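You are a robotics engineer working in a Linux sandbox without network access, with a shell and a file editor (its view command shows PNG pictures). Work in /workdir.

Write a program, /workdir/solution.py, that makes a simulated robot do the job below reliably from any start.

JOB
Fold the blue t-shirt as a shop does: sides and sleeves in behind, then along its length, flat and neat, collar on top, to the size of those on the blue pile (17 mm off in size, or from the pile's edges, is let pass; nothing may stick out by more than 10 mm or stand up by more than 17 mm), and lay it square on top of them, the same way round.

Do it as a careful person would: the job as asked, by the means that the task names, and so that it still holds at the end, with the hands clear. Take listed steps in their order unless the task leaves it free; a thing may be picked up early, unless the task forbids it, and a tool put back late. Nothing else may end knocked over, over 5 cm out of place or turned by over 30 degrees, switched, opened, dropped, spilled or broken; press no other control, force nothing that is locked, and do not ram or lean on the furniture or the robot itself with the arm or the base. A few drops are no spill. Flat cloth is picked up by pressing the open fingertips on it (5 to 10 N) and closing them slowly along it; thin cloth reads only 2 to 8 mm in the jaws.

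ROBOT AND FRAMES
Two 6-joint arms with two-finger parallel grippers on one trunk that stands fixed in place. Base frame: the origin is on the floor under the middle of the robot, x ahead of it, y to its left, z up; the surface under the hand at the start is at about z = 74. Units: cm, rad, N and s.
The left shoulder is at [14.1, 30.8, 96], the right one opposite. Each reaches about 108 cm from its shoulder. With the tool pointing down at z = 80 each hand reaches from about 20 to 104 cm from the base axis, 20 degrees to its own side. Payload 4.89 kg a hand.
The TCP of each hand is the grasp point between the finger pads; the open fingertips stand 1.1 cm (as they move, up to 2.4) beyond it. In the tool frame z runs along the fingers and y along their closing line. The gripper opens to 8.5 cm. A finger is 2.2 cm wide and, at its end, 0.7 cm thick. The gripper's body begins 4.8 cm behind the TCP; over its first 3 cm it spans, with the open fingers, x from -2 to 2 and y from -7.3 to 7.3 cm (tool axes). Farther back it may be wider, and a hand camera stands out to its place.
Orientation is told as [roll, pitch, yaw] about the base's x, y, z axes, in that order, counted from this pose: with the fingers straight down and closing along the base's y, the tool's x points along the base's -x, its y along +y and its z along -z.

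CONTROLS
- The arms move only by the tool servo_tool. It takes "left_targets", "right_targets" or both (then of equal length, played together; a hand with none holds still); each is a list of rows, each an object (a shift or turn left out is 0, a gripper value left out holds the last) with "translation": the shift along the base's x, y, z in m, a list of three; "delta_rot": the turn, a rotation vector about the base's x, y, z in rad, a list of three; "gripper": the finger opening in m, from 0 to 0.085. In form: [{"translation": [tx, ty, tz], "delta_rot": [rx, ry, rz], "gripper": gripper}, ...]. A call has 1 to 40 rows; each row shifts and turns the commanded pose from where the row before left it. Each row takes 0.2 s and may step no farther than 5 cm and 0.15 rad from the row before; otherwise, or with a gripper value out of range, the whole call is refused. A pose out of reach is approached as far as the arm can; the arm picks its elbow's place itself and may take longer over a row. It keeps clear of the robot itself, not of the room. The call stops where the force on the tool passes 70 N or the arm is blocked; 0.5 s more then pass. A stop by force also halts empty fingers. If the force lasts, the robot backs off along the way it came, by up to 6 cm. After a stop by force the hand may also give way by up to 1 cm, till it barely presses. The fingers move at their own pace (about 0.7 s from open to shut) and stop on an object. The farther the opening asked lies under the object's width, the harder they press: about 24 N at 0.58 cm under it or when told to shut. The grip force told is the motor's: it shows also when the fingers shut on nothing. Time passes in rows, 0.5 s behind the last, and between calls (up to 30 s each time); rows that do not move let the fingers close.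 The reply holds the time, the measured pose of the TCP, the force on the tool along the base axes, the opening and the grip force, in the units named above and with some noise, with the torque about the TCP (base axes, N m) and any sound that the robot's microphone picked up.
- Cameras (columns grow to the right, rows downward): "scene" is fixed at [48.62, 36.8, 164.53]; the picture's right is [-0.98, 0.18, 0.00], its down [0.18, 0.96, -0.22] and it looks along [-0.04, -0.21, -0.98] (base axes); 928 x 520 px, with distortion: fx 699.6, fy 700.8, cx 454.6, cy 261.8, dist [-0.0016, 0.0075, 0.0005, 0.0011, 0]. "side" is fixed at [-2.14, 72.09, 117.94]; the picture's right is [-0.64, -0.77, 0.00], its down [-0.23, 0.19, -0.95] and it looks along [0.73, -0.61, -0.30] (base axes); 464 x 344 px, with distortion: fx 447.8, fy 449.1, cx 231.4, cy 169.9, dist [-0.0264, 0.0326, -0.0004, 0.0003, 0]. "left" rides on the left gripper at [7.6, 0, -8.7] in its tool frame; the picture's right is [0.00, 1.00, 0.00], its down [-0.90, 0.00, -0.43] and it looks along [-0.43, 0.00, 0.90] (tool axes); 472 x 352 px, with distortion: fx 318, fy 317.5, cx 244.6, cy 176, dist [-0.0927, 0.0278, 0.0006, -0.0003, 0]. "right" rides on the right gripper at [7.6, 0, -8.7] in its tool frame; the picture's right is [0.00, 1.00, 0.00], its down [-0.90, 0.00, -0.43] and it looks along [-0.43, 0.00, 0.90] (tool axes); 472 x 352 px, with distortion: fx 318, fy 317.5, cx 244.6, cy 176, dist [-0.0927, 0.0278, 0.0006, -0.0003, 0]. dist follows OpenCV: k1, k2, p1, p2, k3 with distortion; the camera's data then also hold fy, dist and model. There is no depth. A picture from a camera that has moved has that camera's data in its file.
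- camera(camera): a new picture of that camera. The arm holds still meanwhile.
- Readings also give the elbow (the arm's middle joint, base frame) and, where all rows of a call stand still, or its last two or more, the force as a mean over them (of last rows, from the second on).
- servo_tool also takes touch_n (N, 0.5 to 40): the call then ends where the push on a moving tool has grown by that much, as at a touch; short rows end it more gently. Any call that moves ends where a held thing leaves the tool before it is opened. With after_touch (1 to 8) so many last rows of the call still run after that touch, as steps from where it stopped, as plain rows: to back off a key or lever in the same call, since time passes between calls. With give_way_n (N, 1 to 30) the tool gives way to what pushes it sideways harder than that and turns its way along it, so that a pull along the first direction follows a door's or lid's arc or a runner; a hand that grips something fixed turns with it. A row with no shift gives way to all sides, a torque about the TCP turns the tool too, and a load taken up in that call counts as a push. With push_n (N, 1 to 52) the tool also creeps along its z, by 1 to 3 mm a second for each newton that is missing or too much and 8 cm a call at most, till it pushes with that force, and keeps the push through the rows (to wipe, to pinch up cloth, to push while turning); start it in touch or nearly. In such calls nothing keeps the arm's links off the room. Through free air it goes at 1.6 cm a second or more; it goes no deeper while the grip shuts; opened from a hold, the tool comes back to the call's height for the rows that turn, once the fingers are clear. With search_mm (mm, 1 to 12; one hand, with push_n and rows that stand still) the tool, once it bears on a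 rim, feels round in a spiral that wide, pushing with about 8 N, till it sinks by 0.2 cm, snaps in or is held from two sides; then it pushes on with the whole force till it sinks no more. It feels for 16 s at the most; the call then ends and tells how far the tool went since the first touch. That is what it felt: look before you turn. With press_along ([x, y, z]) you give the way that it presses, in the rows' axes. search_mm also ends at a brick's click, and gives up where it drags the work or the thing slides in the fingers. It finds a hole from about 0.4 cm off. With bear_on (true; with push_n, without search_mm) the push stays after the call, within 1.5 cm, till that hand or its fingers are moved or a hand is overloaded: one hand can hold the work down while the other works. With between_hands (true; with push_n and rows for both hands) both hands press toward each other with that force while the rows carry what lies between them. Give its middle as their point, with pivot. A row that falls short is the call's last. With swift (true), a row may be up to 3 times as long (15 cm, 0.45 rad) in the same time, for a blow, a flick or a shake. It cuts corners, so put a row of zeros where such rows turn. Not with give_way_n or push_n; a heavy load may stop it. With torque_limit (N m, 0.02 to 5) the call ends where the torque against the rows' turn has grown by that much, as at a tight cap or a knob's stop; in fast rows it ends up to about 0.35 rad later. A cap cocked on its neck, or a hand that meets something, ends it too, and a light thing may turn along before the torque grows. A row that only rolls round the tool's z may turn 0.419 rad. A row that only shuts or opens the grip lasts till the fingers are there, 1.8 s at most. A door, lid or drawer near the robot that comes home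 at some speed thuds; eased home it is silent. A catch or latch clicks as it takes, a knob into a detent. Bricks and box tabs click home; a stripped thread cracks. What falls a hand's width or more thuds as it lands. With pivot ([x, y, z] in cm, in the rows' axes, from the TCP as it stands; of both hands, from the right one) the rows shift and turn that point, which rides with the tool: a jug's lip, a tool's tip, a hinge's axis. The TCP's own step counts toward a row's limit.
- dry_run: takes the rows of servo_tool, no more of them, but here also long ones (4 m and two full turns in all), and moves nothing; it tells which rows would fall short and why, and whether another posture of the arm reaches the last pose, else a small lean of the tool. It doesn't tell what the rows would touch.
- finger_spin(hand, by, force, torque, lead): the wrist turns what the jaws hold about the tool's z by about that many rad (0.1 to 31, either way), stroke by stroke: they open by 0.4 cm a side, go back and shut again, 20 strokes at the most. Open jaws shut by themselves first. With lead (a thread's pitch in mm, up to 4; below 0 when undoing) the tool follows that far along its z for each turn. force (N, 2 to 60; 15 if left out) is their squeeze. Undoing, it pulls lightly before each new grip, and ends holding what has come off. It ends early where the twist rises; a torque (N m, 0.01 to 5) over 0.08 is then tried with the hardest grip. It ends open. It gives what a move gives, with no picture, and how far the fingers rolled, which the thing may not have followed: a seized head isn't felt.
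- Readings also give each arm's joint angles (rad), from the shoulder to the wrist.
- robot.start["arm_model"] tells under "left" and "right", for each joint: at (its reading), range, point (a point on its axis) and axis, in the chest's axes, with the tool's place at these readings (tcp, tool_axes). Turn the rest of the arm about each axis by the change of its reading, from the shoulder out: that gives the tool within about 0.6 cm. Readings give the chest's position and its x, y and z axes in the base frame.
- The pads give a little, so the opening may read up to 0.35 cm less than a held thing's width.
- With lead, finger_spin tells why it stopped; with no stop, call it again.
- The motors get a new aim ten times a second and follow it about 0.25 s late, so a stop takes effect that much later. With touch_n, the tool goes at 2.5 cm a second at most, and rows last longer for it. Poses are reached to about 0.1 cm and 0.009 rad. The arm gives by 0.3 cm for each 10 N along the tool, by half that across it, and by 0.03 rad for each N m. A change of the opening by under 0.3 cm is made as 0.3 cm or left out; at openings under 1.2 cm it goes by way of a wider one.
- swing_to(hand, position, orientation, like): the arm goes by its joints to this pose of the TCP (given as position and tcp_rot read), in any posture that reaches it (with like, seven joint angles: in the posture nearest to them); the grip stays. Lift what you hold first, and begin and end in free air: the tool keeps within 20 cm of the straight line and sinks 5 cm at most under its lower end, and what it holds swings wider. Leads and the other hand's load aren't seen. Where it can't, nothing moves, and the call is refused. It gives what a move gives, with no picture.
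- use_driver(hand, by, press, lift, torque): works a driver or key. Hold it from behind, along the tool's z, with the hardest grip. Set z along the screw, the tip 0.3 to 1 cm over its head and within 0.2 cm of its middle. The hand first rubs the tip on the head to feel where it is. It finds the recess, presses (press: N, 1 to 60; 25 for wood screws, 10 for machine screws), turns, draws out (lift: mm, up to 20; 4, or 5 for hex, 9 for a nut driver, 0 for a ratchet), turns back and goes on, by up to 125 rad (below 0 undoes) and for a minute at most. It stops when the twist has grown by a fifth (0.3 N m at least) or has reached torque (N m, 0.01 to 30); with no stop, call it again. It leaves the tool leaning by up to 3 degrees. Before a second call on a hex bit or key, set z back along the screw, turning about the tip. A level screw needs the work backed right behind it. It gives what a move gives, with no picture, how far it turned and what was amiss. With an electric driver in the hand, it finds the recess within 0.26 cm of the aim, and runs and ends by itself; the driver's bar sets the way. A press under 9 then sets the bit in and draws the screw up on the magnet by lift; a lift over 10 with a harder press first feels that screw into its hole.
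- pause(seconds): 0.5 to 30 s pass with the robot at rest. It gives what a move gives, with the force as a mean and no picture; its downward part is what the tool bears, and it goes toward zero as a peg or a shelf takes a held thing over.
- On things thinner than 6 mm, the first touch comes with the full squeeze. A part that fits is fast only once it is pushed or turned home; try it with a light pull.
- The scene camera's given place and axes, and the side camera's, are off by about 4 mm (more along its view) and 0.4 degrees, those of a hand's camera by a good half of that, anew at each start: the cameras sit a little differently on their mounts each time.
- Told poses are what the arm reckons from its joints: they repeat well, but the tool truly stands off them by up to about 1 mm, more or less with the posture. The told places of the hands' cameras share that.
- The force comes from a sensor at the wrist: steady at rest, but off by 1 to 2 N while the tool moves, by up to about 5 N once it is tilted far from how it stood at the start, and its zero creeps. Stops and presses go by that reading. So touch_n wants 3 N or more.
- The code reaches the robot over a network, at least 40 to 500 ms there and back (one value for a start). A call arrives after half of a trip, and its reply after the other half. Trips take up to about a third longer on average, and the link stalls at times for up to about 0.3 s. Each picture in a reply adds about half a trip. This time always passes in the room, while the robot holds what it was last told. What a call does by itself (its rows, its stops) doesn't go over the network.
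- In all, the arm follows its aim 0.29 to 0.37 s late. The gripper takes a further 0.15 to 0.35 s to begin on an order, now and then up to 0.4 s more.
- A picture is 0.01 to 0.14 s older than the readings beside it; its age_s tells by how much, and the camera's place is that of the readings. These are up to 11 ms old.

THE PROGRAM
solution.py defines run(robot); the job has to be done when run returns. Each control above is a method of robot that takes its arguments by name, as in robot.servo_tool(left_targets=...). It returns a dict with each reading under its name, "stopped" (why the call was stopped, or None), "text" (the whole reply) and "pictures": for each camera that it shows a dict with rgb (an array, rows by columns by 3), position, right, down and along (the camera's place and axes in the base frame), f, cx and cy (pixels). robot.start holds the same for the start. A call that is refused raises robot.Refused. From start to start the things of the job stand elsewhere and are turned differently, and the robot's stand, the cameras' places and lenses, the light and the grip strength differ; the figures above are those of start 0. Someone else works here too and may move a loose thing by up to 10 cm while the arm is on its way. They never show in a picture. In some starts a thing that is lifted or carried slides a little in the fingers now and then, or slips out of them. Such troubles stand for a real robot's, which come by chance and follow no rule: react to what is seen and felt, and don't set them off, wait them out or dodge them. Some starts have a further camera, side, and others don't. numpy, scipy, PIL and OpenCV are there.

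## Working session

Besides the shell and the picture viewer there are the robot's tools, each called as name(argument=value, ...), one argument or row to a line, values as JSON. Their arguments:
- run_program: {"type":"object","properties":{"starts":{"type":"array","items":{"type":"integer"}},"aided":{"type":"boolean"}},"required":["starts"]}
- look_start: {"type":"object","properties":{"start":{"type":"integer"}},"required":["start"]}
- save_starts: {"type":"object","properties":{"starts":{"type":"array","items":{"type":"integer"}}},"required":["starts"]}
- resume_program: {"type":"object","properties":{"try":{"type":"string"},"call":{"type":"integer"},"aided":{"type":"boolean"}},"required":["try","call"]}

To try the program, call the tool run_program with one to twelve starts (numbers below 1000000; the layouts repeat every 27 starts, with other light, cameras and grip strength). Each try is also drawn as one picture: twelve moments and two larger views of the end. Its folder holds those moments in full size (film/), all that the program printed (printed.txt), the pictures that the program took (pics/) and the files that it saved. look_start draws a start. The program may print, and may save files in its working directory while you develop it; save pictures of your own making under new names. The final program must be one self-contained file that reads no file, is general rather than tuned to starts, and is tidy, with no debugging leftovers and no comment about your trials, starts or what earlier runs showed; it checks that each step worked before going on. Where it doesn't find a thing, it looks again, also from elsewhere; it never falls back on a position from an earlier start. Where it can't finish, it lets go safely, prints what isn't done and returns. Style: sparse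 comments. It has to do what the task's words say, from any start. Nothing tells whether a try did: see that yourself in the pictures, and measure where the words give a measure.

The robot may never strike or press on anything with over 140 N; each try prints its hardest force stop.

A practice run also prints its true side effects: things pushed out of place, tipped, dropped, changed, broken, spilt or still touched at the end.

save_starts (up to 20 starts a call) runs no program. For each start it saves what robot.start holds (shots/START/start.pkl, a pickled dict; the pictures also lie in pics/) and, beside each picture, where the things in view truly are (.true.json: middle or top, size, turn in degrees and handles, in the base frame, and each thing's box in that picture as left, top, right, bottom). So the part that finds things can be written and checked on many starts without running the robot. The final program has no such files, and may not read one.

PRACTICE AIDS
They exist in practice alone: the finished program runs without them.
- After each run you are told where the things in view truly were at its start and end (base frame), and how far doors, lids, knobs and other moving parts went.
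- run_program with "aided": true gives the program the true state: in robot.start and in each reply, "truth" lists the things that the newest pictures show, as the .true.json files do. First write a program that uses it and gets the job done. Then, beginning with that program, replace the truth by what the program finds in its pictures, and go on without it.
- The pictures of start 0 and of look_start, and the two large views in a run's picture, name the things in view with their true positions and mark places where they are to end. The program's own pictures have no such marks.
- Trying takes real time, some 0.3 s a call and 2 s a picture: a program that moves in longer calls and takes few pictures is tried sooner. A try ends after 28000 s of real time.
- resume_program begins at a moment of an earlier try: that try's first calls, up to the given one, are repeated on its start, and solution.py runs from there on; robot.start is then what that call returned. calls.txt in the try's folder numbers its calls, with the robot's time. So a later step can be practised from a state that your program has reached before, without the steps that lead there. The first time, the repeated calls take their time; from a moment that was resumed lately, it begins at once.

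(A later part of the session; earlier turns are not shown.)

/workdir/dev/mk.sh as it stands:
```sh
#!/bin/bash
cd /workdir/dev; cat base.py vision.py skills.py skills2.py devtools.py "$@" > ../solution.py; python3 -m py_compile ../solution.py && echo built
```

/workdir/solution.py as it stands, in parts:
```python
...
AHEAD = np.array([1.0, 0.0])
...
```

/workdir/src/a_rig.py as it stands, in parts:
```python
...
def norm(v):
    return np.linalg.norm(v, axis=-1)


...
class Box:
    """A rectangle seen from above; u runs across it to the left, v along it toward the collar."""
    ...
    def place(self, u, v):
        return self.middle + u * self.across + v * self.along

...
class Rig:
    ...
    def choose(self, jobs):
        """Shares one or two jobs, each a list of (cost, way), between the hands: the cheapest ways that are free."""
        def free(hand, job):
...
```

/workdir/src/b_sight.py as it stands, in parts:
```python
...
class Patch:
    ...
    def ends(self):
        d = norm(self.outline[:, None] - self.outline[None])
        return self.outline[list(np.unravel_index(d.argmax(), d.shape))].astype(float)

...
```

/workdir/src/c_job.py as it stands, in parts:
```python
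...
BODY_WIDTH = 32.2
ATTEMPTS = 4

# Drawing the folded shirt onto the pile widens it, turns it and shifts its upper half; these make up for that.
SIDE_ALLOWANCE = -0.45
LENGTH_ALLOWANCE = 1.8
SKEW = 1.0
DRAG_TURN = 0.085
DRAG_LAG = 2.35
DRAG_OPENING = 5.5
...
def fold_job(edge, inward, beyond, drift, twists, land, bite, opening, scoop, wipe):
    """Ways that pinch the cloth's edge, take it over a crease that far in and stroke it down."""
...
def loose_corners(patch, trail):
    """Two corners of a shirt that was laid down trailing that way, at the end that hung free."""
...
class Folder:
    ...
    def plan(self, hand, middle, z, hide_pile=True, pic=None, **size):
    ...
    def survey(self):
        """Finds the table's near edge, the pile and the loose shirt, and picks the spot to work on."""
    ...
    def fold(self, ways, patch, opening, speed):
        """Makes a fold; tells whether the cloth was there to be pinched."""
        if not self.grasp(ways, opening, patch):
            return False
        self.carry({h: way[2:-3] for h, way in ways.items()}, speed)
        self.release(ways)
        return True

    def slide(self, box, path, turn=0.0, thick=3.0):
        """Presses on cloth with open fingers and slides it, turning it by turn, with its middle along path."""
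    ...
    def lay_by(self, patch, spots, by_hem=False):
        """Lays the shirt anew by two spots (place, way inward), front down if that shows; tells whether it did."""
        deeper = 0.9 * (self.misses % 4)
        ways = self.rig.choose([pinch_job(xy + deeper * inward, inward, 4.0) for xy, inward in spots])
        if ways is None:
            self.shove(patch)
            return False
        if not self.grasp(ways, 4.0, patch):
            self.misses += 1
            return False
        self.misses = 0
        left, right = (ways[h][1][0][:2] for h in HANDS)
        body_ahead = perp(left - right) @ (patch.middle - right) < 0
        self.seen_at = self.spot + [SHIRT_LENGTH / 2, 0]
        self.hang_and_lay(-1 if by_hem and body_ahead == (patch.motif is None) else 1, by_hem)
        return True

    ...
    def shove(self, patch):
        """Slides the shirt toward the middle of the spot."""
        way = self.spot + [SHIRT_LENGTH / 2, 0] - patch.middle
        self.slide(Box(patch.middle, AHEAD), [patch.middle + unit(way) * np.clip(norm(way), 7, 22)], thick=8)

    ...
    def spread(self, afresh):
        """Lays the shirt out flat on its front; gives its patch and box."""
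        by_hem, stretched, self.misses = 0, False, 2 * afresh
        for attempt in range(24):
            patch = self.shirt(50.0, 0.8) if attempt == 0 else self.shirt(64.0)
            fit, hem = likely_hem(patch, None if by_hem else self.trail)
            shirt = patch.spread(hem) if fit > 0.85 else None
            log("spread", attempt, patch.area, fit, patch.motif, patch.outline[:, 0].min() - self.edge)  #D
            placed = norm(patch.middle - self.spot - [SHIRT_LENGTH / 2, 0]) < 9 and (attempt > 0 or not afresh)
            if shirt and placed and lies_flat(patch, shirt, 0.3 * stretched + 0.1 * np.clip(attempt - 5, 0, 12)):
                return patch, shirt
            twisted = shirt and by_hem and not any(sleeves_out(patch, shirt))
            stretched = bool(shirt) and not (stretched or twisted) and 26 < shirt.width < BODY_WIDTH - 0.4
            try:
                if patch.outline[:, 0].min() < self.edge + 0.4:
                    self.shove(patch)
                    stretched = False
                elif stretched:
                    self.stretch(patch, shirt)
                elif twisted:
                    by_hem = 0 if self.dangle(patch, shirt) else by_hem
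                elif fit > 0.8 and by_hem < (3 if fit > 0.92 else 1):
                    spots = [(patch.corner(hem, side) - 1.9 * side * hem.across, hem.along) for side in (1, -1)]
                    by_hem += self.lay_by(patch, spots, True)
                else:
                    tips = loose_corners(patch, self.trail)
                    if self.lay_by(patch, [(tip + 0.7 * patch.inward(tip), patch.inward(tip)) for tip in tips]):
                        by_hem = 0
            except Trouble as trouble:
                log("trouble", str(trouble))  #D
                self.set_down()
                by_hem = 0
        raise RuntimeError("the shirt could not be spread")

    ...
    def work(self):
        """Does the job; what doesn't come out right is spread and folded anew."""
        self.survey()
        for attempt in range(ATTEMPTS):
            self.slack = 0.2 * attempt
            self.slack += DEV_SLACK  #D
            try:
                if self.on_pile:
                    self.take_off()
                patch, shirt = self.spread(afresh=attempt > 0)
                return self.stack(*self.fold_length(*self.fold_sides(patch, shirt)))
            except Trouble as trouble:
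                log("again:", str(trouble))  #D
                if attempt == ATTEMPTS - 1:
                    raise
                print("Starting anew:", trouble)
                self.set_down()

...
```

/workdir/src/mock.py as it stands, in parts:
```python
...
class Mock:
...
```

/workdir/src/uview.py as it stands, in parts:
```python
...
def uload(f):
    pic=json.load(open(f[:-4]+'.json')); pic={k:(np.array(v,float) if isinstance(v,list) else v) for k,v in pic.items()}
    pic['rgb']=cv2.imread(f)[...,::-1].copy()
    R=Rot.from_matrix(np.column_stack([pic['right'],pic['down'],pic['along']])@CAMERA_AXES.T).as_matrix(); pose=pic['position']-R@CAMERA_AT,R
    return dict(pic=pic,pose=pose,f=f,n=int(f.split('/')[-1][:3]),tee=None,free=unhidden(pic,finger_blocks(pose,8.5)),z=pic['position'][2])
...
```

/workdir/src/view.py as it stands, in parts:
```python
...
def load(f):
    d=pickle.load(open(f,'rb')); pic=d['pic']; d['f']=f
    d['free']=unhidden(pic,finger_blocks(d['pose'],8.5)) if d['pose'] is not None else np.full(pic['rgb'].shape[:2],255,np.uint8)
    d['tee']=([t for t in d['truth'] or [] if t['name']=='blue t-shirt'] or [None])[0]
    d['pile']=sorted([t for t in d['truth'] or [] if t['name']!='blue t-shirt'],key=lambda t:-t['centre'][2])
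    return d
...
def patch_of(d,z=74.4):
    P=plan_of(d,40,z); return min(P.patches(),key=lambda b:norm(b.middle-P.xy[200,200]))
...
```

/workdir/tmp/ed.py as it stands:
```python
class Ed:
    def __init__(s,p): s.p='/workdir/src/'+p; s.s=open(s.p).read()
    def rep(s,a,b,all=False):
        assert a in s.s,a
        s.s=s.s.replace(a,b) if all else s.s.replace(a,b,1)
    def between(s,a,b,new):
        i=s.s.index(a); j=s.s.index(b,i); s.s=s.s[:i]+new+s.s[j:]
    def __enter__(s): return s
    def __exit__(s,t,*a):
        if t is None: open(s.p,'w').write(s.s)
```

```bash
cd /workdir; cat tmp/m3.py; cat src/mock.py; cat src/mk.sh; for s in 217 221 224 225 228 229 231 233 235 237 238 240; do d=$(ls -d runs/027*/*$s* 2>/dev/null | head -1); echo $s $d; done; ls runs | tail -20
```

```text
import sys,os; sys.path.insert(0,'/workdir/src')
from mock import *
for n in map(int,sys.argv[1:]):
    m=Mock(n); f=S.Folder(m); f.survey()
    print('layout',n,'spot',f.spot,'edge',f.edge)
    t0=time.time()
    for dx in (-6,0,6,12):
        line=''
        for dy in (18,12,6,0,-6,-12):
            strip=S.Box(f.spot+[23+dx,dy],(-1,0.03),17.3,42.5); crease=42.9-21.25-22.3-1.8; jobs=[]
            for side in (1,-1):
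                u=side*(8.65-1.8); v=19
                outward=side*np.sign(strip.across[1])*np.array([0,.25,.5])
                jobs.append(S.fold_job(strip.place(u,v),-strip.along,v-crease,(0.35*side+1)*strip.across,twists=outward,land=2.2,bite=4.0,opening=5.2,scoop=.15,wipe=2.2))
            line+='#' if f.rig.choose(jobs) else '.'
        print('  dx',dx,line)
    print('  cpu each %.2f'%((time.time()-t0)/24))
import pickle,json,glob,sys,os,time,numpy as np,cv2
from scipy.spatial.transform import Rotation as Rot
sys.path.insert(0,'/workdir')
import solution as S
EDGE={0:29,1:39,2:54,3:24,4:39,5:34,6:34,7:29,8:29,9:19,10:29,11:34,12:24,13:49,14:19,15:24,16:19,17:34,18:39,19:34,20:34,21:34,22:29,23:39,24:34,25:24,26:44}
HALF=[(16,0),(16,24.8),(16.5,25.2),(20,24.7),(23.2,33),(15,37.8),(8.3,40),(5.5,41.4),(3.9,42.7),(0,42)]
FLAT=np.array(HALF+[(-u,v) for u,v in HALF[::-1]])
_d=pickle.load(open('/workdir/runs/006_start4/p002.pkl','rb'))
_P=S.Plan(_d['pic'],S.unhidden(_d['pic'],S.finger_blocks(_d['pose'],8.5)),(63.6,10.2),74.8)
HEAP=min(_P.patches(),key=lambda p:S.norm(p.middle-(63.6,10.2))).outline[::4]-(63.6,10.2)
class Mock:
    mock=1
    class Refused(Exception): pass
    def __init__(s,n):
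        s.n=n; s.start=pickle.load(open(f'/workdir/shots/{n}/start.pkl','rb'))
        T={}
        for f in glob.glob(f'/workdir/shots/{n}/pics/*.true.json'):
            for t in json.load(open(f))['things']: T[(t['name'],tuple(t['centre']))]=t
        truth=list(T.values()); s.r=dict(s.start); s.rig=S.Rig(s); s.t=0; s.warn=[]
        s.pose={h:s.rig.pose(h) for h in S.HANDS}; s.open={h:8.5 for h in S.HANDS}
        t=[t for t in truth if t['name']=='blue t-shirt'][0]
        s.box=S.Box(t['centre'][:2],(1,0)); s.poly=HEAP[:,::-1]; s.motif=None; s.z=74.8
        pile=[t for t in truth if t['name']!='blue t-shirt'] or [dict(centre=[57,76,79],yaw=-80)]
        t=max(pile,key=lambda t:t['centre'][2]); s.pile=S.Box(t['centre'][:2],S.heading(np.radians(t['yaw']+90)),18.3,22.1,80.2)
        s.rig.pile=S.Box(s.pile.middle,s.pile.along,18.9,22.9,80.2); s.rig.wall=EDGE[n%27]+70
        s.pics=dict(s.start['pictures']); s.calls=0; s.minclear=99; s.stage=''
    def reply(s):
        r=dict(s.r); r['stopped']=None; r['text']=''; r['time']=s.t; r['pictures']={}
        for h in S.HANDS:
            r[h+'_position']=np.round(s.pose[h][0],2).tolist(); r[h+'_tcp_rot']=Rot.from_matrix(s.pose[h][1]@S.DOWN).as_euler('xyz').tolist(); r[h+'_opening']=max(s.open[h],0.6)
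        return r
    def servo_tool(s,left_targets=None,right_targets=None,**o):
        s.calls+=1
        rows={h:t for h,t in zip(S.HANDS,(left_targets,right_targets)) if t}
        n=len(next(iter(rows.values()))); assert 1<=n<=40 and all(len(x)==n for x in rows.values())
        if 'touch_n' in o and len(rows)==2: n=min(n,6)
        bad=False
        for i in range(n):
            for h,t in rows.items():
                d=np.array(t[i].get('translation',[0,0,0]))*100; w=np.array(t[i].get('delta_rot',[0,0,0]),float)
                assert np.linalg.norm(d)<=5 and np.linalg.norm(w)<=.15,(d,w)
                if 'gripper' in t[i]: assert 0<=t[i]['gripper']<=0.085; s.open[h]=t[i]['gripper']*100
                s.pose[h]=(s.pose[h][0]+d,Rot.from_rotvec(w).as_matrix()@s.pose[h][1])
            B=[s.rig.balls(h,s.pose[h]) for h in S.HANDS]
            c=-100 if any(b is None for b in B) else S.gap(*B)
            if c>-50: s.minclear=min(s.minclear,c)
            if c<0 and not bad:
                bad=True; s.warn.append((s.stage,s.calls,i,round(float(c),1),[(h[0],np.round(s.pose[h][0]).tolist(),np.round(s.pose[h][1][:,2],2).tolist(),'reach' if s.rig.arm[h].balls(*s.pose[h]) is None else '') for h,b in zip(S.HANDS,B) if c>-50 or b is None]))
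            s.t+=.2
            if 'touch_n' in o and len(rows)==1 and all(s.pose[h][0][2]-S.tip_length(s.open[h])<75 for h in rows): 
                r=s.reply(); r['stopped']='touch'; return r
        s.t+=.8
        return s.reply()
    def camera(s,camera):
        s.calls+=1; s.t+=.4
        pic=dict(s.pics[camera])
        p,R=s.pose[camera]; A=R@S.CAMERA_AXES; pic.update(position=p+R@S.CAMERA_AT,right=A[:,0],down=A[:,1],along=A[:,2])
        im=np.full(pic['rgb'].shape,60,np.uint8)
        def fill(P,z,col):
            P=np.vstack([np.linspace(a,b,12 if len(P)<30 else 2) for a,b in zip(P,np.roll(P,-1,0))]); uv=S.project(pic,np.c_[P,np.full(len(P),z)])
            uv=uv[uv[:,0]>-9000]
            if len(uv): cv2.fillPoly(im,[(uv*16).astype(np.int32)],col,cv2.LINE_AA,4)
        e=EDGE[s.n%27]
        for y in range(-150,130,20):
            for x in range(0,80,20): fill(np.array([[e+x,y],[e+x+20.3,y],[e+x+20.3,y+20.3],[e+x,y+20.3]],float),74,(150,148,135))
        disc=lambda c: np.array([c+3.2*S.heading(a) for a in np.arange(0,6.28,.5)])
        for z in (74.5,76.5,79.2): fill(s.pile.corners(-.2*(z<79)),z,(45,85,150))
        fill(disc(s.pile.place(0,-3.2)),79.5,(230,170,40))
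        fill(s.box.place(s.poly[:,:1],s.poly[:,1:]),s.z,(45,85,150))
        if s.motif is not None: fill(disc(s.box.place(*s.motif)),s.z+1,(230,170,40))
        pic['rgb']=im; r=s.reply(); r['pictures']={camera:pic}; return r
def after(name,fn):
    old=getattr(S.Folder,name)
    def new(f,*a,**k):
        m=f.rig.robot; prev=m.stage; m.stage=name; r=old(f,*a,**k); m.stage=prev
        if fn: fn(f,m,*a,**k)
        return r
    setattr(S.Folder,name,new)
def lay(f,m,way,*a,**k):
    m.z=74.4
    if way>0: m.box=S.Box(f.spot+[7,-6],S.heading(.45)); m.poly=FLAT*[.92,1]
    else: m.box=S.Box(f.spot,(1,0.01)); m.poly=FLAT.copy()
    m.folds=0
def stroke(f,m,ways,*a,**k):
    m.folds+=1
    if m.folds==0:
        if len(ways)<2: m.warn.append('one sleeve')
        m.poly=np.vstack([np.linspace(a,b,4) for a,b in zip(m.poly,np.roll(m.poly,-1,0))]); m.poly[:,0]=np.clip(m.poly[:,0],-16.7,16.7)
    elif m.folds<3:
        m.poly=np.vstack([np.linspace(a,b,6) for a,b in zip(m.poly,np.roll(m.poly,-1,0))]); s=(3-2*m.folds); m.poly[:,0]=s*np.minimum(s*m.poly[:,0],8.7)
    else:
        m.box=S.Box(m.box.place(0,8.5),-m.box.along); m.poly=S.Box((0,0),(1,0),18.0,22.6).corners()[:,::-1]; m.motif=(0,-3); m.z=75.4
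def slide(f,m,box,path,turn=0,**k):
    m.box=S.Box(m.box.middle+path[-1]-box.middle,S.heading(S.bearing(m.box.along)+turn)); m.slides=getattr(m,'slides',0)+1
def release(f,m,ways,*a,**k):
    if next(iter(ways.values()))[-2][0][2]>82 and len(ways)==1: m.box=m.pile; m.z=81.6; m.motif=(0,-3.2)
after('hang_and_lay',lay); after('fold',stroke); after('slide',slide); after('release',release)
for n in ('grasp','look'): after(n,None)
_rel=S.relief
S.relief=lambda views,box,**k:(np.array([1.,2,8]),np.array([1.,2,-3]),np.array([1.,1.,2.]))
if __name__=='__main__':
    for n in map(int,sys.argv[1:]):
        os.makedirs(f'/workdir/tmp/mock/{n}',exist_ok=True); os.chdir(f'/workdir/tmp/mock/{n}'); open('log.txt','w')
        m=Mock(n); t0=time.time()
        try: S.run(m)
        except Exception as e:
            import traceback; traceback.print_exc(limit=-3)
        print(n,'t=%.0f'%m.t,'calls',m.calls,'cpu %.0f'%(time.time()-t0),'clear %.1f'%m.minclear,'slides',getattr(m,'slides',0),*m.warn,flush=True)
#!/bin/bash
# mk.sh [extra.py ...] : dev build;  mk.sh final : clean build
cd /workdir/src
if [ "$1" = final ]; then cat a_rig.py b_sight.py c_job.py | grep -v '#D$' > ../solution.py; else cat a_rig.py b_sight.py c_job.py dev.py "$@" > ../solution.py; fi
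python3 -m py_compile ../solution.py && echo built
217
221
224
225
228
229
231
233
235
237
238
240
024_start178
024_start180
024_start185
024_start187
024_start191
024_start195
025_start165
026_start165
027_start217
027_start221
027_start224
027_start225
027_start228
027_start229
027_start231
027_start233
027_start235
027_start237
027_start238
027_start240
```

```bash
cd /workdir; python3 tmp/u1.py 027 217 221 224 225 228 229 233 235 237 238 240 2>&1 | tail -40; for s in 217 221 224 225 228 229 231 233 235 237 238 240; do echo $s $(tail -1 runs/027_start$s/calls.txt | cut -c1-60) '|' $(cat runs/027_start$s/printed.txt | tr '\n' ';' | cut -c1-260); done; cat tmp/u7.py; grep -n "def tips" -A22 src/b_sight.py; grep -n "def ends" -A14 src/b_sight.py
```

```text
217 views 5 size 19.2 x 23.2 centre [ 0.2 -0.1] turn 1.5 over L 0.7 R 0.1 top 0.1 bottom 0.3 own 0.3 height med 2.4 p99.5 3.0
221 views 5 size 18.1 x 22.3 centre [ 0.2 -0.1] turn -0.0 over L 0.4 R -0.4 top -0.4 bottom -0.1 own 0.6 height med 2.4 p99.5 2.8
224 views 5 size 18.2 x 23.0 centre [0.2 0.4] turn 2.3 over L 0.4 R -0.3 top 0.5 bottom -0.2 own 0.5 height med 2.1 p99.5 2.7
225 views 5 size 19.7 x 22.8 centre [0.2 0.6] turn -1.0 over L 0.7 R 0.5 top 0.5 bottom -0.6 own 0.2 height med 2.0 p99.5 2.7
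228 views 5 size 18.6 x 23.5 centre [0.3 0.8] turn 1.6 over L 0.7 R -0.2 top 1.2 bottom -0.6 own 0.4 height med 1.9 p99.5 2.5
229 views 5 size 19.3 x 22.3 centre [1.2 0. ] turn 0.7 over L 1.6 R -0.9 top -0.3 bottom -0.3 own 0.2 height med 2.6 p99.5 3.2
233 views 5 size 17.9 x 22.7 centre [0.7 0.5] turn 2.0 over L 0.7 R -1.1 top 0.5 bottom -0.7 own 0.3 height med 2.0 p99.5 2.5
235 views 5 size 20.0 x 22.4 centre [-0.1  0.7] turn 2.6 over L 1.3 R 1.0 top 0.3 bottom -1.0 own 0.7 height med 2.4 p99.5 2.9
237 views 5 size 18.1 x 22.8 centre [-0.   0.3] turn -0.4 over L -0.2 R 0.0 top 0.3 bottom 0.2 own 0.5 height med 2.4 p99.5 3.1
238 views 5 size 18.5 x 23.6 centre [-0.4  0.8] turn 0.7 over L -0.4 R 0.2 top 1.1 bottom -0.3 own 0.2 height med 2.7 p99.5 3.1
240 views 5 size 18.8 x 22.9 centre [-0.7 -0.4] turn 1.1 over L -0.2 R 0.9 top -0.3 bottom 0.5 own 0.4 height med 2.3 p99.5 2.9
217 162 406.1 s servo_tool |
221 152 408.8 s servo_tool |
224 268 635.0 s servo_tool | Starting anew: the folded shirt isn't of the pile's size and shape;
225 510 1096.3 s servo_tool | Starting anew: the shirt doesn't lie square on the pile;Starting anew: the shirt doesn't lie square on the pile;
228 142 349.5 s servo_tool |
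229 229 520.1 s servo_tool | Starting anew: the sides were not folded in evenly;
231 554 1614.7 s servo_tool | Starting anew: the shirt doesn't lie square on the pile;Starting anew: the shirt could not be folded along its length;Not done: the shirt could not be spread;
233 130 293.2 s servo_tool |
235 328 770.3 s servo_tool | Starting anew: the shirt didn't land on the pile;
237 134 290.1 s servo_tool |
238 273 681.6 s servo_tool | Starting anew: the shirt doesn't lie square on the pile;
240 183 374.6 s servo_tool |
import sys; sys.path.insert(0,'/workdir/src')
from uview import *
SHIRT_LENGTH=42.5; HEM_WIDTH=30.8
def loose(patch,trail,least):
    tips=patch.tips(); free=tips[tips@trail>(tips@trail).min()+6]
    for among,angles,l in ((free,(.8,-.8),least),(tips,(0,1.75),20)):
        c=[among[(among@heading(bearing(trail)+a)).argmax()] for a in angles]
        if norm(c[0]-c[1])>l: return c
    return patch.ends()
def mine(patch,trail):
    tips=patch.tips(); inside=patch.plan.xy[patch.mask]
    filled=np.array([(norm(inside-tip)<3.5).sum() for tip in tips])*patch.plan.cell**2/(np.pi*3.5**2)
    depth=tips@trail-(tips@trail).min()
    merit=np.minimum(depth,25)+0.2*depth-60*np.maximum(filled,0.27)
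    pairs=np.where(norm(tips[:,None]-tips)>15,merit[:,None]+merit,-np.inf)
    return tips[list(np.unravel_index(pairs.argmax(),pairs.shape))]
ims=[]
L=[(231,n) for n in (202,346,360,371,385,397,411,422,436,448,462,484,494,503,516,528,552,563,577)]+[(225,n) for n in (240,419,431,448)]
for s in (224,229,235,238):
    D=[d for d in upics(f'027_start{s}') if abs(d['z']-138)<1 and d['n']>95]; L+=[(s,d['n']) for d in D[:3]]
L=[x for x in L if x not in ((224,106),(229,96),(229,105),(238,219),(235,178))]+[(231,29),(225,28)]
for s,n in L:
    d=uload(glob.glob(f'/workdir/runs/027_start{s}/pics/{n:03d}_*.png')[0]); p=patch_of(d); w=225
    P=plan_of(d,28,74.4,56/w); im=udraw(d,28,w=w)
    for c in loose(p,-AHEAD,20): cv2.circle(im,tuple(px(P,c).tolist()),7,(0,0,255),2)
    for c in mine(p,-AHEAD): cv2.circle(im,tuple(px(P,c).tolist()),3,(0,255,0),-1)
    h=p.hems() if p.area>.35*42.5**2 else []
    cv2.putText(im,'%.2f'%h[0][0] if h else '-',(3,220),0,.5,(0,0,0),2); ims.append(im)
grid([ims[i:i+8] for i in range(0,len(ims),8)],225,'/workdir/tmp/s1.png')
100:    def tips(self):
101-        return cv2.approxPolyDP(cv2.convexHull(self.outline), 0.4, True)[:, 0].astype(float)
102-
103-    def ends(self):
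104-        d = norm(self.outline[:, None] - self.outline[None])
105-        return self.outline[list(np.unravel_index(d.argmax(), d.shape))].astype(float)
106-
107-    def inward(self, tip, reach=4.0):
108-        inside = self.plan.xy[self.mask]
109-        return unit(inside[norm(inside - tip) < reach].mean(0) - tip)
110-
111-    def extent(self, box, axis, sign, places):
112-        """How far the patch goes from the box's middle along +-u (axis 0) or +-v (1), at places on the other axis."""
113-        q = box.local(self.outline)
114-        near = abs(q[:, 1 - axis] - np.asarray(places, float)[..., None]) < 0.25
115-        return np.where(near, sign * q[:, axis], -50).max(-1) + self.plan.cell / 2
116-
117-    def squared(self, box, rows):
118-        """The box moved and turned to lie midway between the patch's sides at these rows."""
119-        for _ in range(2):
120-            left, right = self.extent(box, 0, 1, rows), self.extent(box, 0, -1, rows)
121-            slope, shift = np.polyfit(rows, (left - right) / 2, 1)
122-            box = Box(box.place(shift, 0), box.along + slope * box.across, np.median(left + right))
103:    def ends(self):
104-        d = norm(self.outline[:, None] - self.outline[None])
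105-        return self.outline[list(np.unravel_index(d.argmax(), d.shape))].astype(float)
106-
107-    def inward(self, tip, reach=4.0):
108-        inside = self.plan.xy[self.mask]
109-        return unit(inside[norm(inside - tip) < reach].mean(0) - tip)
110-
111-    def extent(self, box, axis, sign, places):
112-        """How far the patch goes from the box's middle along +-u (axis 0) or +-v (1), at places on the other axis."""
113-        q = box.local(self.outline)
114-        near = abs(q[:, 1 - axis] - np.asarray(places, float)[..., None]) < 0.25
115-        return np.where(near, sign * q[:, axis], -50).max(-1) + self.plan.cell / 2
116-
117-    def squared(self, box, rows):
```

```bash
cd /workdir; cat tmp/u2.py; cat tmp/u1.py; python3 tmp/u2.py 2>&1 | tail -50; grep -n "last" src/a_rig.py | head -20
```

```text
import sys; sys.path.insert(0,'/workdir/src')
from uview import *
PILE={217:(73.0,68.3,-91),221:(70.0,69.5,-72),224:(49.3,78.3,-90),225:(47.9,84.3,-94),228:(58.5,65.8,-112),229:(71.7,32.9,-111),231:(42.2,21.7,-96),233:(58.0,36.3,-84),235:(52.7,60.4,-89),237:(64.2,38.0,-69),238:(65.0,59.9,-110),240:(66.3,74.0,-92)}
run=sys.argv[1]; ims=[]; w=225
for s in map(int,sys.argv[2:]):
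    D=upics(f'{run}_start{s}'); x,y,yaw=PILE[s]; B=Box((x,y),heading(np.radians(yaw+90)))
    for i,d in enumerate(D):
        if abs(d['z']-116.4)<.55 and norm(d['pic']['position'][:2]-B.middle)<4 and d['n']>40:
            P=Plan(d['pic'],d['free'],B.middle,81.8,half=25,cell=.1); p=min(P.patches(),key=lambda q:norm(q.middle-B.middle)); b=p.box(B.along)
            q=B.local(p.outline); over=np.array([q.max(0),-q.min(0)])-[9.45,11.45]
            print(s,d['n'],'size %.1f x %.1f'%(b.width,b.length),'centre',np.round(B.local(b.middle),1),'turn %.1f'%np.degrees(wrap(bearing(b.along)-bearing(B.along))),'over L %.1f R %.1f top %.1f bottom %.1f'%(*over[:,0],*over[:,1]),'motif',None if p.motif is None else np.round(B.local(p.motif),1))
            im=rect(d,B,81.8,w=w); frame(im,18.9,22.9,(0,255,0)); frame(im,22.3,26.3,(0,0,255)); cv2.putText(im,'%d %d'%(s,d['n']),(3,14),0,.5,(0,0,0),2); ims.append(im)
grid([ims[i:i+8] for i in range(0,len(ims),8)],w,'/workdir/tmp/s1.png')
import sys; sys.path.insert(0,'/workdir/src')
from uview import *
# start: (pile x, y, yaw at start), (end pose of the top pile shirt if told)
PILE={217:(73.0,68.3,-91),221:(70.0,69.5,-72),224:(49.3,78.3,-90),225:(47.9,84.3,-94),228:(58.7,66.1,-113),229:(71.7,32.9,-111),233:(57.9,36.8,-84),235:(52.7,61.4,-91),237:(64.1,38.2,-69),238:(65.3,60.7,-111),240:(66.3,74.0,-92)}
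exec(open('/workdir/tmp/piles.py').read())
run=sys.argv[1]; rows=[]; w=300
for s in map(int,sys.argv[2:]):
    D=upics(f'{run}_start{s}'); x,y,yaw=PILE[s]; B=Box((x,y),heading(np.radians(yaw+90)))
    last=D[-1]; V=[]
    for d in D[-2::-1]:
        if V and V[-1]['n']-d['n']>3 or len(V)==5: break
        V.append(d)
    V=V[::-1]
    P=Plan(last['pic'],last['free'],B.middle,81.8,half=25,cell=.1); p=min(P.patches(),key=lambda q:norm(q.middle-B.middle)); b=p.box(B.along)
    q=B.local(p.outline); over=np.array([q.max(0),-q.min(0)])-[9.45,11.45]
    own=(abs(b.local(p.outline))-[b.width/2,b.length/2]).max(0)
    R=Box(B.middle,B.along,24,26); u,v,z,sc=relief([(d['pic'],d['free']) for d in V],R,np.arange(78.7,86.7,.1),cell=.15,window=.45)
    pts=np.dstack([R.place(u[...,None],v[...,None]),z]); eye=P.eye; flat=eye[:2]+(pts[...,:2]-eye[:2])*((P.z-eye[2])/(z-eye[2]))[...,None]
    m=(P.sample(ndi.binary_erosion(p.mask,iterations=4),flat)>.5)&(z>80.4)&(sc>.12); h=z[m]-80.2
    print(s,'views',len(V),'size %.1f x %.1f'%(b.width,b.length),'centre',np.round(B.local(b.middle),1),'turn %.1f'%np.degrees(wrap(bearing(b.along)-bearing(B.along))),'over L %.1f R %.1f top %.1f bottom %.1f'%(*over[:,0],*over[:,1]),'own %.1f'%own.max(),'height med %.1f p99.5 %.1f'%(np.median(h),np.percentile(h,99.5)))
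    im=rect(last,B,81.8); frame(im,18.9,22.9,(0,255,0)); frame(im,22.3,26.3,(0,0,255)); cv2.putText(im,str(s),(3,14),0,.5,(0,0,0),2)
    rows+=[im,heat(z-80.2,sc,0,'med %.1f p99.5 %.1f'%(np.median(h),np.percentile(h,99.5)),w=w,mask=m)]
grid([rows[i:i+6] for i in range(0,len(rows),6)],w,'/workdir/tmp/s1.png')
Traceback (most recent call last):
  File "/workdir/tmp/u2.py", line 4, in <module>
    run=sys.argv[1]; ims=[]; w=225
        ~~~~~~~~^^^
IndexError: list index out of range
142:        """The tool's yaw, counted so that it doesn't pass the last joint's stop."""
177:        self.last = robot.start
183:        R = Rot.from_euler("xyz", self.last[hand + "_tcp_rot"]).as_matrix() @ DOWN
184:        return np.array(self.last[hand + "_position"], float), R
187:        return self.last[hand + "_contact_force"][2]
190:        return self.last[hand + "_opening"]
200:            self.last = self.robot.servo_tool(**{hand + "_targets": r for hand, r in rows.items()}, **options)
251:            if self.last["stopped"] or norm(np.multiply(off, [1, 1, 0.5])).max() > 1.5:
288:            first, last = over(now), over({**now, **goals})
290:            detours = [[], [{**first, "left": last["left"]}], [{**first, "right": last["right"]}], [homes]]
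293:                stops = [now, first, *detour, last, {**last, **goals}]
```

```bash
cd /workdir; python3 tmp/u2.py 027 217 221 224 225 228 229 231 233 235 237 238 240 2>&1 | tail -50
```

```text
217 138 size 19.0 x 22.7 centre [ 0.5 -0. ] turn 2.9 over L 1.2 R -0.3 top 0.1 bottom 0.0 motif [ 1.1 -2.6]
217 197 size 19.2 x 23.2 centre [ 0.2 -0.1] turn 1.5 over L 0.7 R 0.1 top 0.1 bottom 0.3 motif [ 0.7 -2.9]
221 141 size 18.3 x 21.7 centre [ 0.1 -0.1] turn 0.2 over L 0.4 R -0.4 top -0.7 bottom -0.4 motif [ 0.9 -3.3]
221 186 size 18.1 x 22.3 centre [ 0.2 -0.1] turn -0.0 over L 0.4 R -0.4 top -0.4 bottom -0.1 motif [ 0.5 -3.4]
224 269 size 18.3 x 22.5 centre [0.5 0.2] turn 2.1 over L 0.8 R -0.6 top 0.0 bottom -0.2 motif [ 0.9 -3.2]
224 311 size 18.2 x 23.0 centre [0.2 0.4] turn 2.3 over L 0.4 R -0.3 top 0.5 bottom -0.2 motif [ 0.3 -2.9]
225 140 size 18.9 x 22.3 centre [ 0.4 -0.1] turn -0.2 over L 1.1 R -0.1 top -0.5 bottom 0.0 motif [ 1.5 -2.9]
225 214 size 19.0 x 22.4 centre [0.2 0.6] turn -3.4 over L 1.2 R 0.5 top 0.5 bottom -0.1 motif [ 1.4 -1.7]
225 336 size 19.3 x 23.4 centre [1.4 0.6] turn 3.1 over L 2.3 R -1.0 top 1.0 bottom -0.1 motif [ 2.3 -2.7]
225 393 size 19.2 x 23.7 centre [1.4 0.6] turn 3.7 over L 2.1 R -1.0 top 1.3 bottom -0.0 motif [ 2.3 -2.3]
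225 536 size 19.5 x 22.7 centre [0.1 0.4] turn -0.4 over L 0.7 R 0.5 top 0.3 bottom -0.3 motif [ 0.8 -2.3]
225 563 size 19.7 x 22.8 centre [0.2 0.6] turn -1.0 over L 0.7 R 0.5 top 0.5 bottom -0.6 motif [ 0.9 -1.7]
228 130 size 18.0 x 22.7 centre [0.6 0.2] turn 2.4 over L 1.4 R -0.7 top 0.1 bottom -0.3 motif [ 0.7 -2.3]
228 175 size 18.6 x 23.5 centre [0.7 0.9] turn 0.6 over L 0.9 R -0.5 top 1.2 bottom -0.6 motif [ 0.8 -1.2]
229 212 size 19.2 x 21.9 centre [ 1.1 -0.1] turn 1.4 over L 1.8 R -0.9 top -0.6 bottom -0.3 motif [ 1. -4.]
229 270 size 19.3 x 22.3 centre [1.2 0. ] turn 0.7 over L 1.6 R -0.9 top -0.3 bottom -0.3 motif [ 1.2 -3.7]
231 130 size 18.7 x 22.5 centre [1.2 0. ] turn 4.0 over L 1.9 R -1.2 top 0.1 bottom 0.1 motif [ 1.9 -2.4]
231 176 size 18.9 x 23.0 centre [1.3 0.4] turn 3.9 over L 2.0 R -1.2 top 0.7 bottom 0.2 motif [ 2.1 -1.3]
233 132 size 17.5 x 22.7 centre [1.  0.4] turn 1.8 over L 1.1 R -1.5 top 0.3 bottom -0.5 motif [ 2.8 -2.6]
233 161 size 17.9 x 22.7 centre [1.2 0.5] turn 2.0 over L 1.2 R -1.6 top 0.5 bottom -0.7 motif [ 2.8 -1.9]
235 129 size 20.5 x 22.6 centre [0.6 0.6] turn -5.0 over L 2.0 R 1.7 top 0.1 bottom -0.3 motif [ 2.  -2.5]
235 335 size 19.4 x 21.6 centre [0.9 0.1] turn 3.7 over L 2.7 R -0.3 top -0.2 bottom -0.9 motif [ 0.6 -2.6]
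235 377 size 20.0 x 22.4 centre [0.8 0.8] turn 0.5 over L 2.0 R 0.3 top 0.4 bottom -0.9 motif [ 0.6 -2.1]
237 135 size 18.0 x 21.8 centre [ 0.5 -0.4] turn 1.2 over L 0.7 R -0.8 top -0.9 bottom 0.5 motif [ 2.1 -2.9]
237 165 size 18.1 x 22.8 centre [0.2 0.3] turn -0.4 over L 0.0 R -0.2 top 0.2 bottom 0.2 motif [ 1.8 -2.1]
238 129 size 18.8 x 23.1 centre [1.2 0.1] turn 0.7 over L 1.6 R -1.1 top 0.2 bottom 0.1 motif [ 3. -3.]
238 174 size 19.1 x 23.4 centre [ 1.3 -0.1] turn 1.1 over L 1.8 R -1.1 top 0.1 bottom 0.4 motif [ 3.1 -3.3]
238 290 size 18.1 x 23.4 centre [0.3 0.6] turn -0.9 over L -0.1 R -0.6 top 0.7 bottom -0.3 motif [ 1.7 -2.2]
238 317 size 18.5 x 23.6 centre [0.5 0.8] turn -0.3 over L 0.4 R -0.6 top 1.0 bottom -0.4 motif [ 1.8 -1.6]
240 157 size 18.2 x 22.7 centre [-0.1 -0.3] turn -0.7 over L 0.1 R 0.2 top -0.6 bottom 0.5 motif [ 0.4 -2.8]
240 216 size 18.8 x 22.9 centre [-0.7 -0.4] turn 1.1 over L -0.2 R 0.9 top -0.3 bottom 0.5 motif [-0.5 -3.1]
```

```bash
cd /workdir; python3 - <<'E'
import glob,os,re,collections,time
R=collections.defaultdict(list)
for d in sorted(glob.glob('runs/0*_start*')):
    try: l=open(d+'/calls.txt').read().strip().splitlines()[-1].split()
    except Exception as e: continue
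    t=[float(x) for x in l if re.fullmatch(r'\d+\.\d',x)]
    R[d[5:8]].append((t[0] if t else 0,os.path.getmtime(d+'/calls.txt')))
prev=None
for k,v in sorted(R.items()):
    m=[x[1] for x in v]
    print(k,len(v),'max %.0f sum %.0f'%(max(x[0] for x in v),sum(x[0] for x in v)),time.strftime('%d %H:%M',time.gmtime(min(m))),time.strftime('%H:%M',time.gmtime(max(m))), 'since prev %.0f s'%(max(m)-prev) if prev else '')
    prev=max(m)
E
```

```text
004 1 max 29 sum 29 01 00:00 00:00 
005 6 max 46 sum 208 01 00:00 00:00 
006 12 max 79 sum 752 01 00:00 00:00 
007 1 max 124 sum 124 01 00:00 00:00 
008 1 max 159 sum 159 01 00:00 00:00 
009 1 max 157 sum 157 01 00:00 00:00 
010 1 max 137 sum 137 01 00:00 00:00 
011 1 max 206 sum 206 01 00:00 00:00 
012 1 max 179 sum 179 01 00:00 00:00 
013 1 max 174 sum 174 01 00:00 00:00 
014 12 max 305 sum 2817 01 00:00 00:00 
015 12 max 273 sum 2792 01 00:00 00:00 
016 12 max 329 sum 3106 01 00:00 00:00 
017 12 max 1011 sum 5295 01 00:00 00:00 
018 12 max 378 sum 3674 01 00:00 00:00 
019 12 max 477 sum 4451 01 00:00 00:00 
020 12 max 462 sum 4406 01 00:00 00:00 
021 12 max 378 sum 4172 01 00:00 00:00 
022 12 max 594 sum 4363 01 00:00 00:00 
023 12 max 876 sum 6256 01 00:00 00:00 
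024 12 max 542 sum 4651 01 00:00 00:00 
025 1 max 185 sum 185 01 00:00 00:00 
026 1 max 292 sum 292 01 00:00 00:00 
027 12 max 1615 sum 7440 01 00:00 00:00 
```

```bash
cd /workdir; cat > tmp/e28.py <<'E'
import sys; sys.path.insert(0,'/workdir/tmp')
from ed import Ed
with Ed('c_job.py') as e:
    e.rep("ATTEMPTS = 4\n","ATTEMPTS = 4\nLAST_RESTART = 1200.0\nLAST_SPREAD = 1400.0\n")
    e.rep("SKEW = 1.0","SKEW = 1.4")
    e.rep("DRAG_LAG = 2.35","DRAG_LAG = 2.05")
    e.rep('''    return patch.ends()

''','''    return patch.ends()


def pointed_corners(patch, trail):
    """Two pointed tips, such as a sleeve's and the hem's, toward the end that hung free."""
    tips, inside = patch.tips(), patch.plan.xy[patch.mask]
    filled = (norm(inside - tips[:, None]) < 3.5).sum(1) * patch.plan.cell ** 2 / (np.pi * 3.5 ** 2)
    depth = tips @ trail - (tips @ trail).min()
    merit = np.minimum(depth, 25) + 0.2 * depth - 60 * np.maximum(filled, 0.27)
    pairs = np.where(norm(tips[:, None] - tips) > 17, merit[:, None] + merit, -np.inf)
    return tips[list(np.unravel_index(pairs.argmax(), pairs.shape))]

''')
    e.rep('''        by_hem, stretched, self.misses = 0, False, 2 * afresh
''','''        by_hem, by_corners, stretched, self.misses = 0, 0, False, 2 * afresh
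''')
    e.rep('''                return patch, shirt
            twisted =''','''                return patch, shirt
            if self.rig.last["time"] > LAST_SPREAD:
                break
            twisted =''')
    e.rep('''                    tips = loose_corners(patch, self.trail)
''','''                    by_corners += 1
                    stuck = by_corners > 2 and by_corners % 2 and self.trail is not None
                    tips = (pointed_corners if stuck else loose_corners)(patch, self.trail)
''')
    e.rep('''            if ways is None:
                self.shove(patch)
            elif self.fold(ways, patch, 5.2, 4.0):''','''            if ways is None and strip.along[0] < 0:
                self.slide(strip, [np.array([max(self.spot[0] + 16.5, self.edge + 21.5), self.spot[1] + 2])])
            elif ways is None:
                self.shove(patch)
            elif self.fold(ways, patch, 5.2, 4.0):''')
    e.rep('''                if attempt == ATTEMPTS - 1:
''','''                if attempt == ATTEMPTS - 1 or self.rig.last["time"] > LAST_RESTART:
''')
E
python3 tmp/e28.py; src/mk.sh
cat > tmp/m4.py <<'E'
import sys,os; sys.path.insert(0,'/workdir/src')
from mock import *
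os.chdir('/workdir/tmp')
for n in map(int,sys.argv[1:]):
    m=Mock(n); f=S.Folder(m); f.survey()
    goal=np.array([max(f.spot[0]+16.5,f.edge+21.5),f.spot[1]+2]); line=''
    for d in ((0,0),(1.5,0),(-1.5,0),(0,2),(0,-2),(5,-2)):
        strip=S.Box(goal+d,(-1,0.03),17.3,42.5); crease=42.9-21.25-22.3-1.8; jobs=[]
        for side in (1,-1):
            u=side*(8.65-1.8); v=19
            outward=side*np.sign(strip.across[1])*np.array([0,.25,.5])
            jobs.append(S.fold_job(strip.place(u,v),-strip.along,v-crease,(0.35*side+S.SKEW)*strip.across,twists=outward,land=2.2,bite=4.0,opening=5.2,scoop=.15,wipe=2.2))
        line+='#' if f.rig.choose(jobs) else '.'
    try: f.slide(S.Box(f.spot+[23,0],(-1,.03)),[goal]); sl='slide ok'
    except Exception as e: sl=str(e)
    print('layout',n,'spot',f.spot.round(1),'edge %.1f'%f.edge,goal.round(1),line,sl,m.warn)
E
nproc; (for g in "2 13 15" "9 0 1" "26 14 20"; do python3 tmp/m4.py $g 2>&1 | grep -a layout & done; wait)
```

```text
built
2
layout 9 spot [34.  0.] edge 18.4 [50.5  2. ] ###### slide ok []
layout 0 spot [38.2  0. ] edge 29.2 [54.7  2. ] ###### slide ok []
layout 1 spot [46.  0.] edge 38.4 [62.5  2. ] ###### slide ok []
layout 26 spot [46.1  0. ] edge 43.6 [65.1  2. ] ###### slide ok []
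layout 14 spot [34.  0.] edge 18.4 [50.5  2. ] ###### slide ok []
layout 20 spot [43.  0.] edge 34.0 [59.5  2. ] ###### slide ok []
layout 2 spot [56.5  0. ] edge 54.0 [75.5  2. ] #.###. slide ok []
layout 13 spot [50.9 -9. ] edge 48.4 [69.9 -7. ] #####. slide ok []
layout 15 spot [ 44.4 -17.9] edge 23.6 [ 60.9 -15.9] #.###. slide ok []
```

```bash
cd /workdir; cat > tmp/u8.py <<'E'
import sys; sys.path.insert(0,'/workdir/src'); sys.path.insert(0,'/workdir')
from uview import *
import solution as S
for s,n in [(231,n) for n in (202,346,360,371,385,397,411,422,436,448,462,484,494,503,516,528,552,563,577)]:
    d=uload(glob.glob(f'/workdir/runs/027_start{s}/pics/{n:03d}_*.png')[0]); p=patch_of(d)
    a=S.pointed_corners(p,-AHEAD); b=S.loose_corners(p,-AHEAD)
    print(s,n,'new',a.round().tolist(),'%.0f'%norm(a[0]-a[1]),'old',np.round(b).tolist(),'%.0f'%norm(b[0]-b[1]))
E
python3 tmp/u8.py
```

```text
231 202 new [[66.0, -17.0], [77.0, -38.0]] 24 old [[77.0, -38.0], [67.0, -7.0]] 33
231 346 new [[74.0, -6.0], [72.0, -30.0]] 23 old [[73.0, -31.0], [77.0, 0.0]] 31
231 360 new [[67.0, -13.0], [70.0, -32.0]] 20 old [[70.0, -32.0], [74.0, -0.0]] 32
231 371 new [[69.0, 1.0], [68.0, -24.0]] 25 old [[70.0, -33.0], [69.0, 1.0]] 33
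231 385 new [[67.0, -17.0], [72.0, -36.0]] 20 old [[72.0, -36.0], [73.0, -3.0]] 33
231 397 new [[75.0, 4.0], [69.0, -22.0]] 27 old [[72.0, -32.0], [75.0, 4.0]] 36
231 411 new [[61.0, -10.0], [61.0, -28.0]] 19 old [[61.0, -28.0], [88.0, -39.0]] 29
231 422 new [[52.0, -11.0], [63.0, -26.0]] 18 old [[52.0, -11.0], [87.0, -32.0]] 40
231 436 new [[88.0, -41.0], [74.0, -9.0]] 35 old [[71.0, -26.0], [84.0, 4.0]] 32
231 448 new [[71.0, -6.0], [66.0, -36.0]] 31 old [[66.0, -37.0], [71.0, -6.0]] 31
231 462 new [[51.0, -24.0], [63.0, -3.0]] 24 old [[51.0, -24.0], [63.0, -3.0]] 24
231 484 new [[55.0, -31.0], [55.0, -8.0]] 23 old [[52.0, -29.0], [55.0, -8.0]] 21
231 494 new [[54.0, -12.0], [69.0, -37.0]] 29 old [[64.0, -32.0], [54.0, -12.0]] 23
231 503 new [[48.0, -19.0], [64.0, -28.0]] 18 old [[48.0, -19.0], [71.0, -27.0]] 24
231 516 new [[62.0, -10.0], [72.0, -35.0]] 27 old [[72.0, -35.0], [62.0, -10.0]] 27
231 528 new [[64.0, -5.0], [75.0, -36.0]] 32 old [[75.0, -36.0], [64.0, -4.0]] 33
231 552 new [[56.0, -16.0], [66.0, -33.0]] 20 old [[66.0, -33.0], [56.0, -16.0]] 20
231 563 new [[49.0, -18.0], [58.0, 1.0]] 20 old [[61.0, -36.0], [58.0, 1.0]] 37
231 577 new [[63.0, -9.0], [67.0, -29.0]] 21 old [[75.0, -37.0], [63.0, -8.0]] 31
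```

```bash
cd /workdir; (python3 src/mock.py 1 15 2>&1 | grep -a "t=\|Not done\|anew\|Error" | cut -c1-170 & python3 src/mock.py 13 19 2>&1 | grep -a "t=\|Not done\|anew\|Error" | cut -c1-170; wait); src/mk.sh final; awk 'length>120' solution.py; grep -n "log(\|#D\|DEV_\|traceback\|open(" solution.py; cp solution.py dev/final_028.py; cp src/c_job.py dev/c_job_028.py; diff dev/final_027.py solution.py
```

```text
13 t=341 calls 190 cpu 12 clear 6.3 slides 2 ('', 118, 5, -100.0, [('l', [71.0, 45.0, 80.0], [-0.0, 0.0, -1.0], '')]) ('', 120, 5, -100.0, [('l', [64.0, 24.0, 80.0], [-0.
19 t=328 calls 178 cpu 8 clear 2.6 slides 2 ('', 106, 5, -100.0, [('l', [48.0, 71.0, 80.0], [0.0, -0.0, -1.0], '')]) ('', 108, 5, -100.0, [('l', [48.0, 50.0, 80.0], [-0.0
1 t=323 calls 168 cpu 9 clear 2.2 slides 2 ('', 106, 5, -100.0, [('l', [69.0, 79.0, 80.0], [0.0, -0.0, -1.0], '')]) ('', 108, 5, -100.0, [('l', [68.0, 58.0, 80.0], [0.0, 
15 t=334 calls 180 cpu 12 clear 4.6 slides 2 ('', 108, 5, -100.0, [('l', [39.0, 33.0, 80.0], [0.0, 0.0, -1.0], '')]) ('', 110, 5, -100.0, [('l', [37.0, 11.0, 80.0], [-0.0
built
400:        grey = np.log(self.grey)
499:        grey = np.log(pic["rgb"].astype(np.float32).sum(2) + 10)
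517a518,519
> LAST_RESTART = 1200.0
> LAST_SPREAD = 1400.0
522c524
< SKEW = 1.0
---
> SKEW = 1.4
524c526
< DRAG_LAG = 2.35
---
> DRAG_LAG = 2.05
601a604,613
> def pointed_corners(patch, trail):
>     """Two pointed tips, such as a sleeve's and the hem's, toward the end that hung free."""
>     tips, inside = patch.tips(), patch.plan.xy[patch.mask]
>     filled = (norm(inside - tips[:, None]) < 3.5).sum(1) * patch.plan.cell ** 2 / (np.pi * 3.5 ** 2)
>     depth = tips @ trail - (tips @ trail).min()
>     merit = np.minimum(depth, 25) + 0.2 * depth - 60 * np.maximum(filled, 0.27)
>     pairs = np.where(norm(tips[:, None] - tips) > 17, merit[:, None] + merit, -np.inf)
>     return tips[list(np.unravel_index(pairs.argmax(), pairs.shape))]
> 
> 
946c958
<         by_hem, stretched, self.misses = 0, False, 2 * afresh
---
>         by_hem, by_corners, stretched, self.misses = 0, 0, False, 2 * afresh
953a966,967
>             if self.rig.last["time"] > LAST_SPREAD:
>                 break
968c982,984
<                     tips = loose_corners(patch, self.trail)
---
>                     by_corners += 1
>                     stuck = by_corners > 2 and by_corners % 2 and self.trail is not None
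>                     tips = (pointed_corners if stuck else loose_corners)(patch, self.trail)
1034c1050,1052
<             if ways is None:
---
>             if ways is None and strip.along[0] < 0:
>                 self.slide(strip, [np.array([max(self.spot[0] + 16.5, self.edge + 21.5), self.spot[1] + 2])])
>             elif ways is None:
1226c1244
<                 if attempt == ATTEMPTS - 1:
---
>                 if attempt == ATTEMPTS - 1 or self.rig.last["time"] > LAST_RESTART:
```

```bash
cd /workdir; python3 -c "
import pickle;d=pickle.load(open('shots/0/start.pkl','rb'));print(type(d['time']),d['time'])"; grep -n '"time"' src/dev.py src/a_rig.py; ls runs | grep -E "start(245|246|249|250|254|257|259|263|266|269)$"
```

```text
<class 'float'> 0.0
src/dev.py:17:    extra = [l for l in r["text"].split("\n") if l and not l.startswith(("left_", "right_", "chest", "time", "left joints", "right joints"))]
src/dev.py:18:    log("#%d t=%.1f n=%d" % (self.calls, r["time"], len(next(iter(rows.values())))), o or "", *[(h[0], r[h + "_position"], r[h + "_opening"], r[h + "_contact_force"]) for h in rows], *extra)
```

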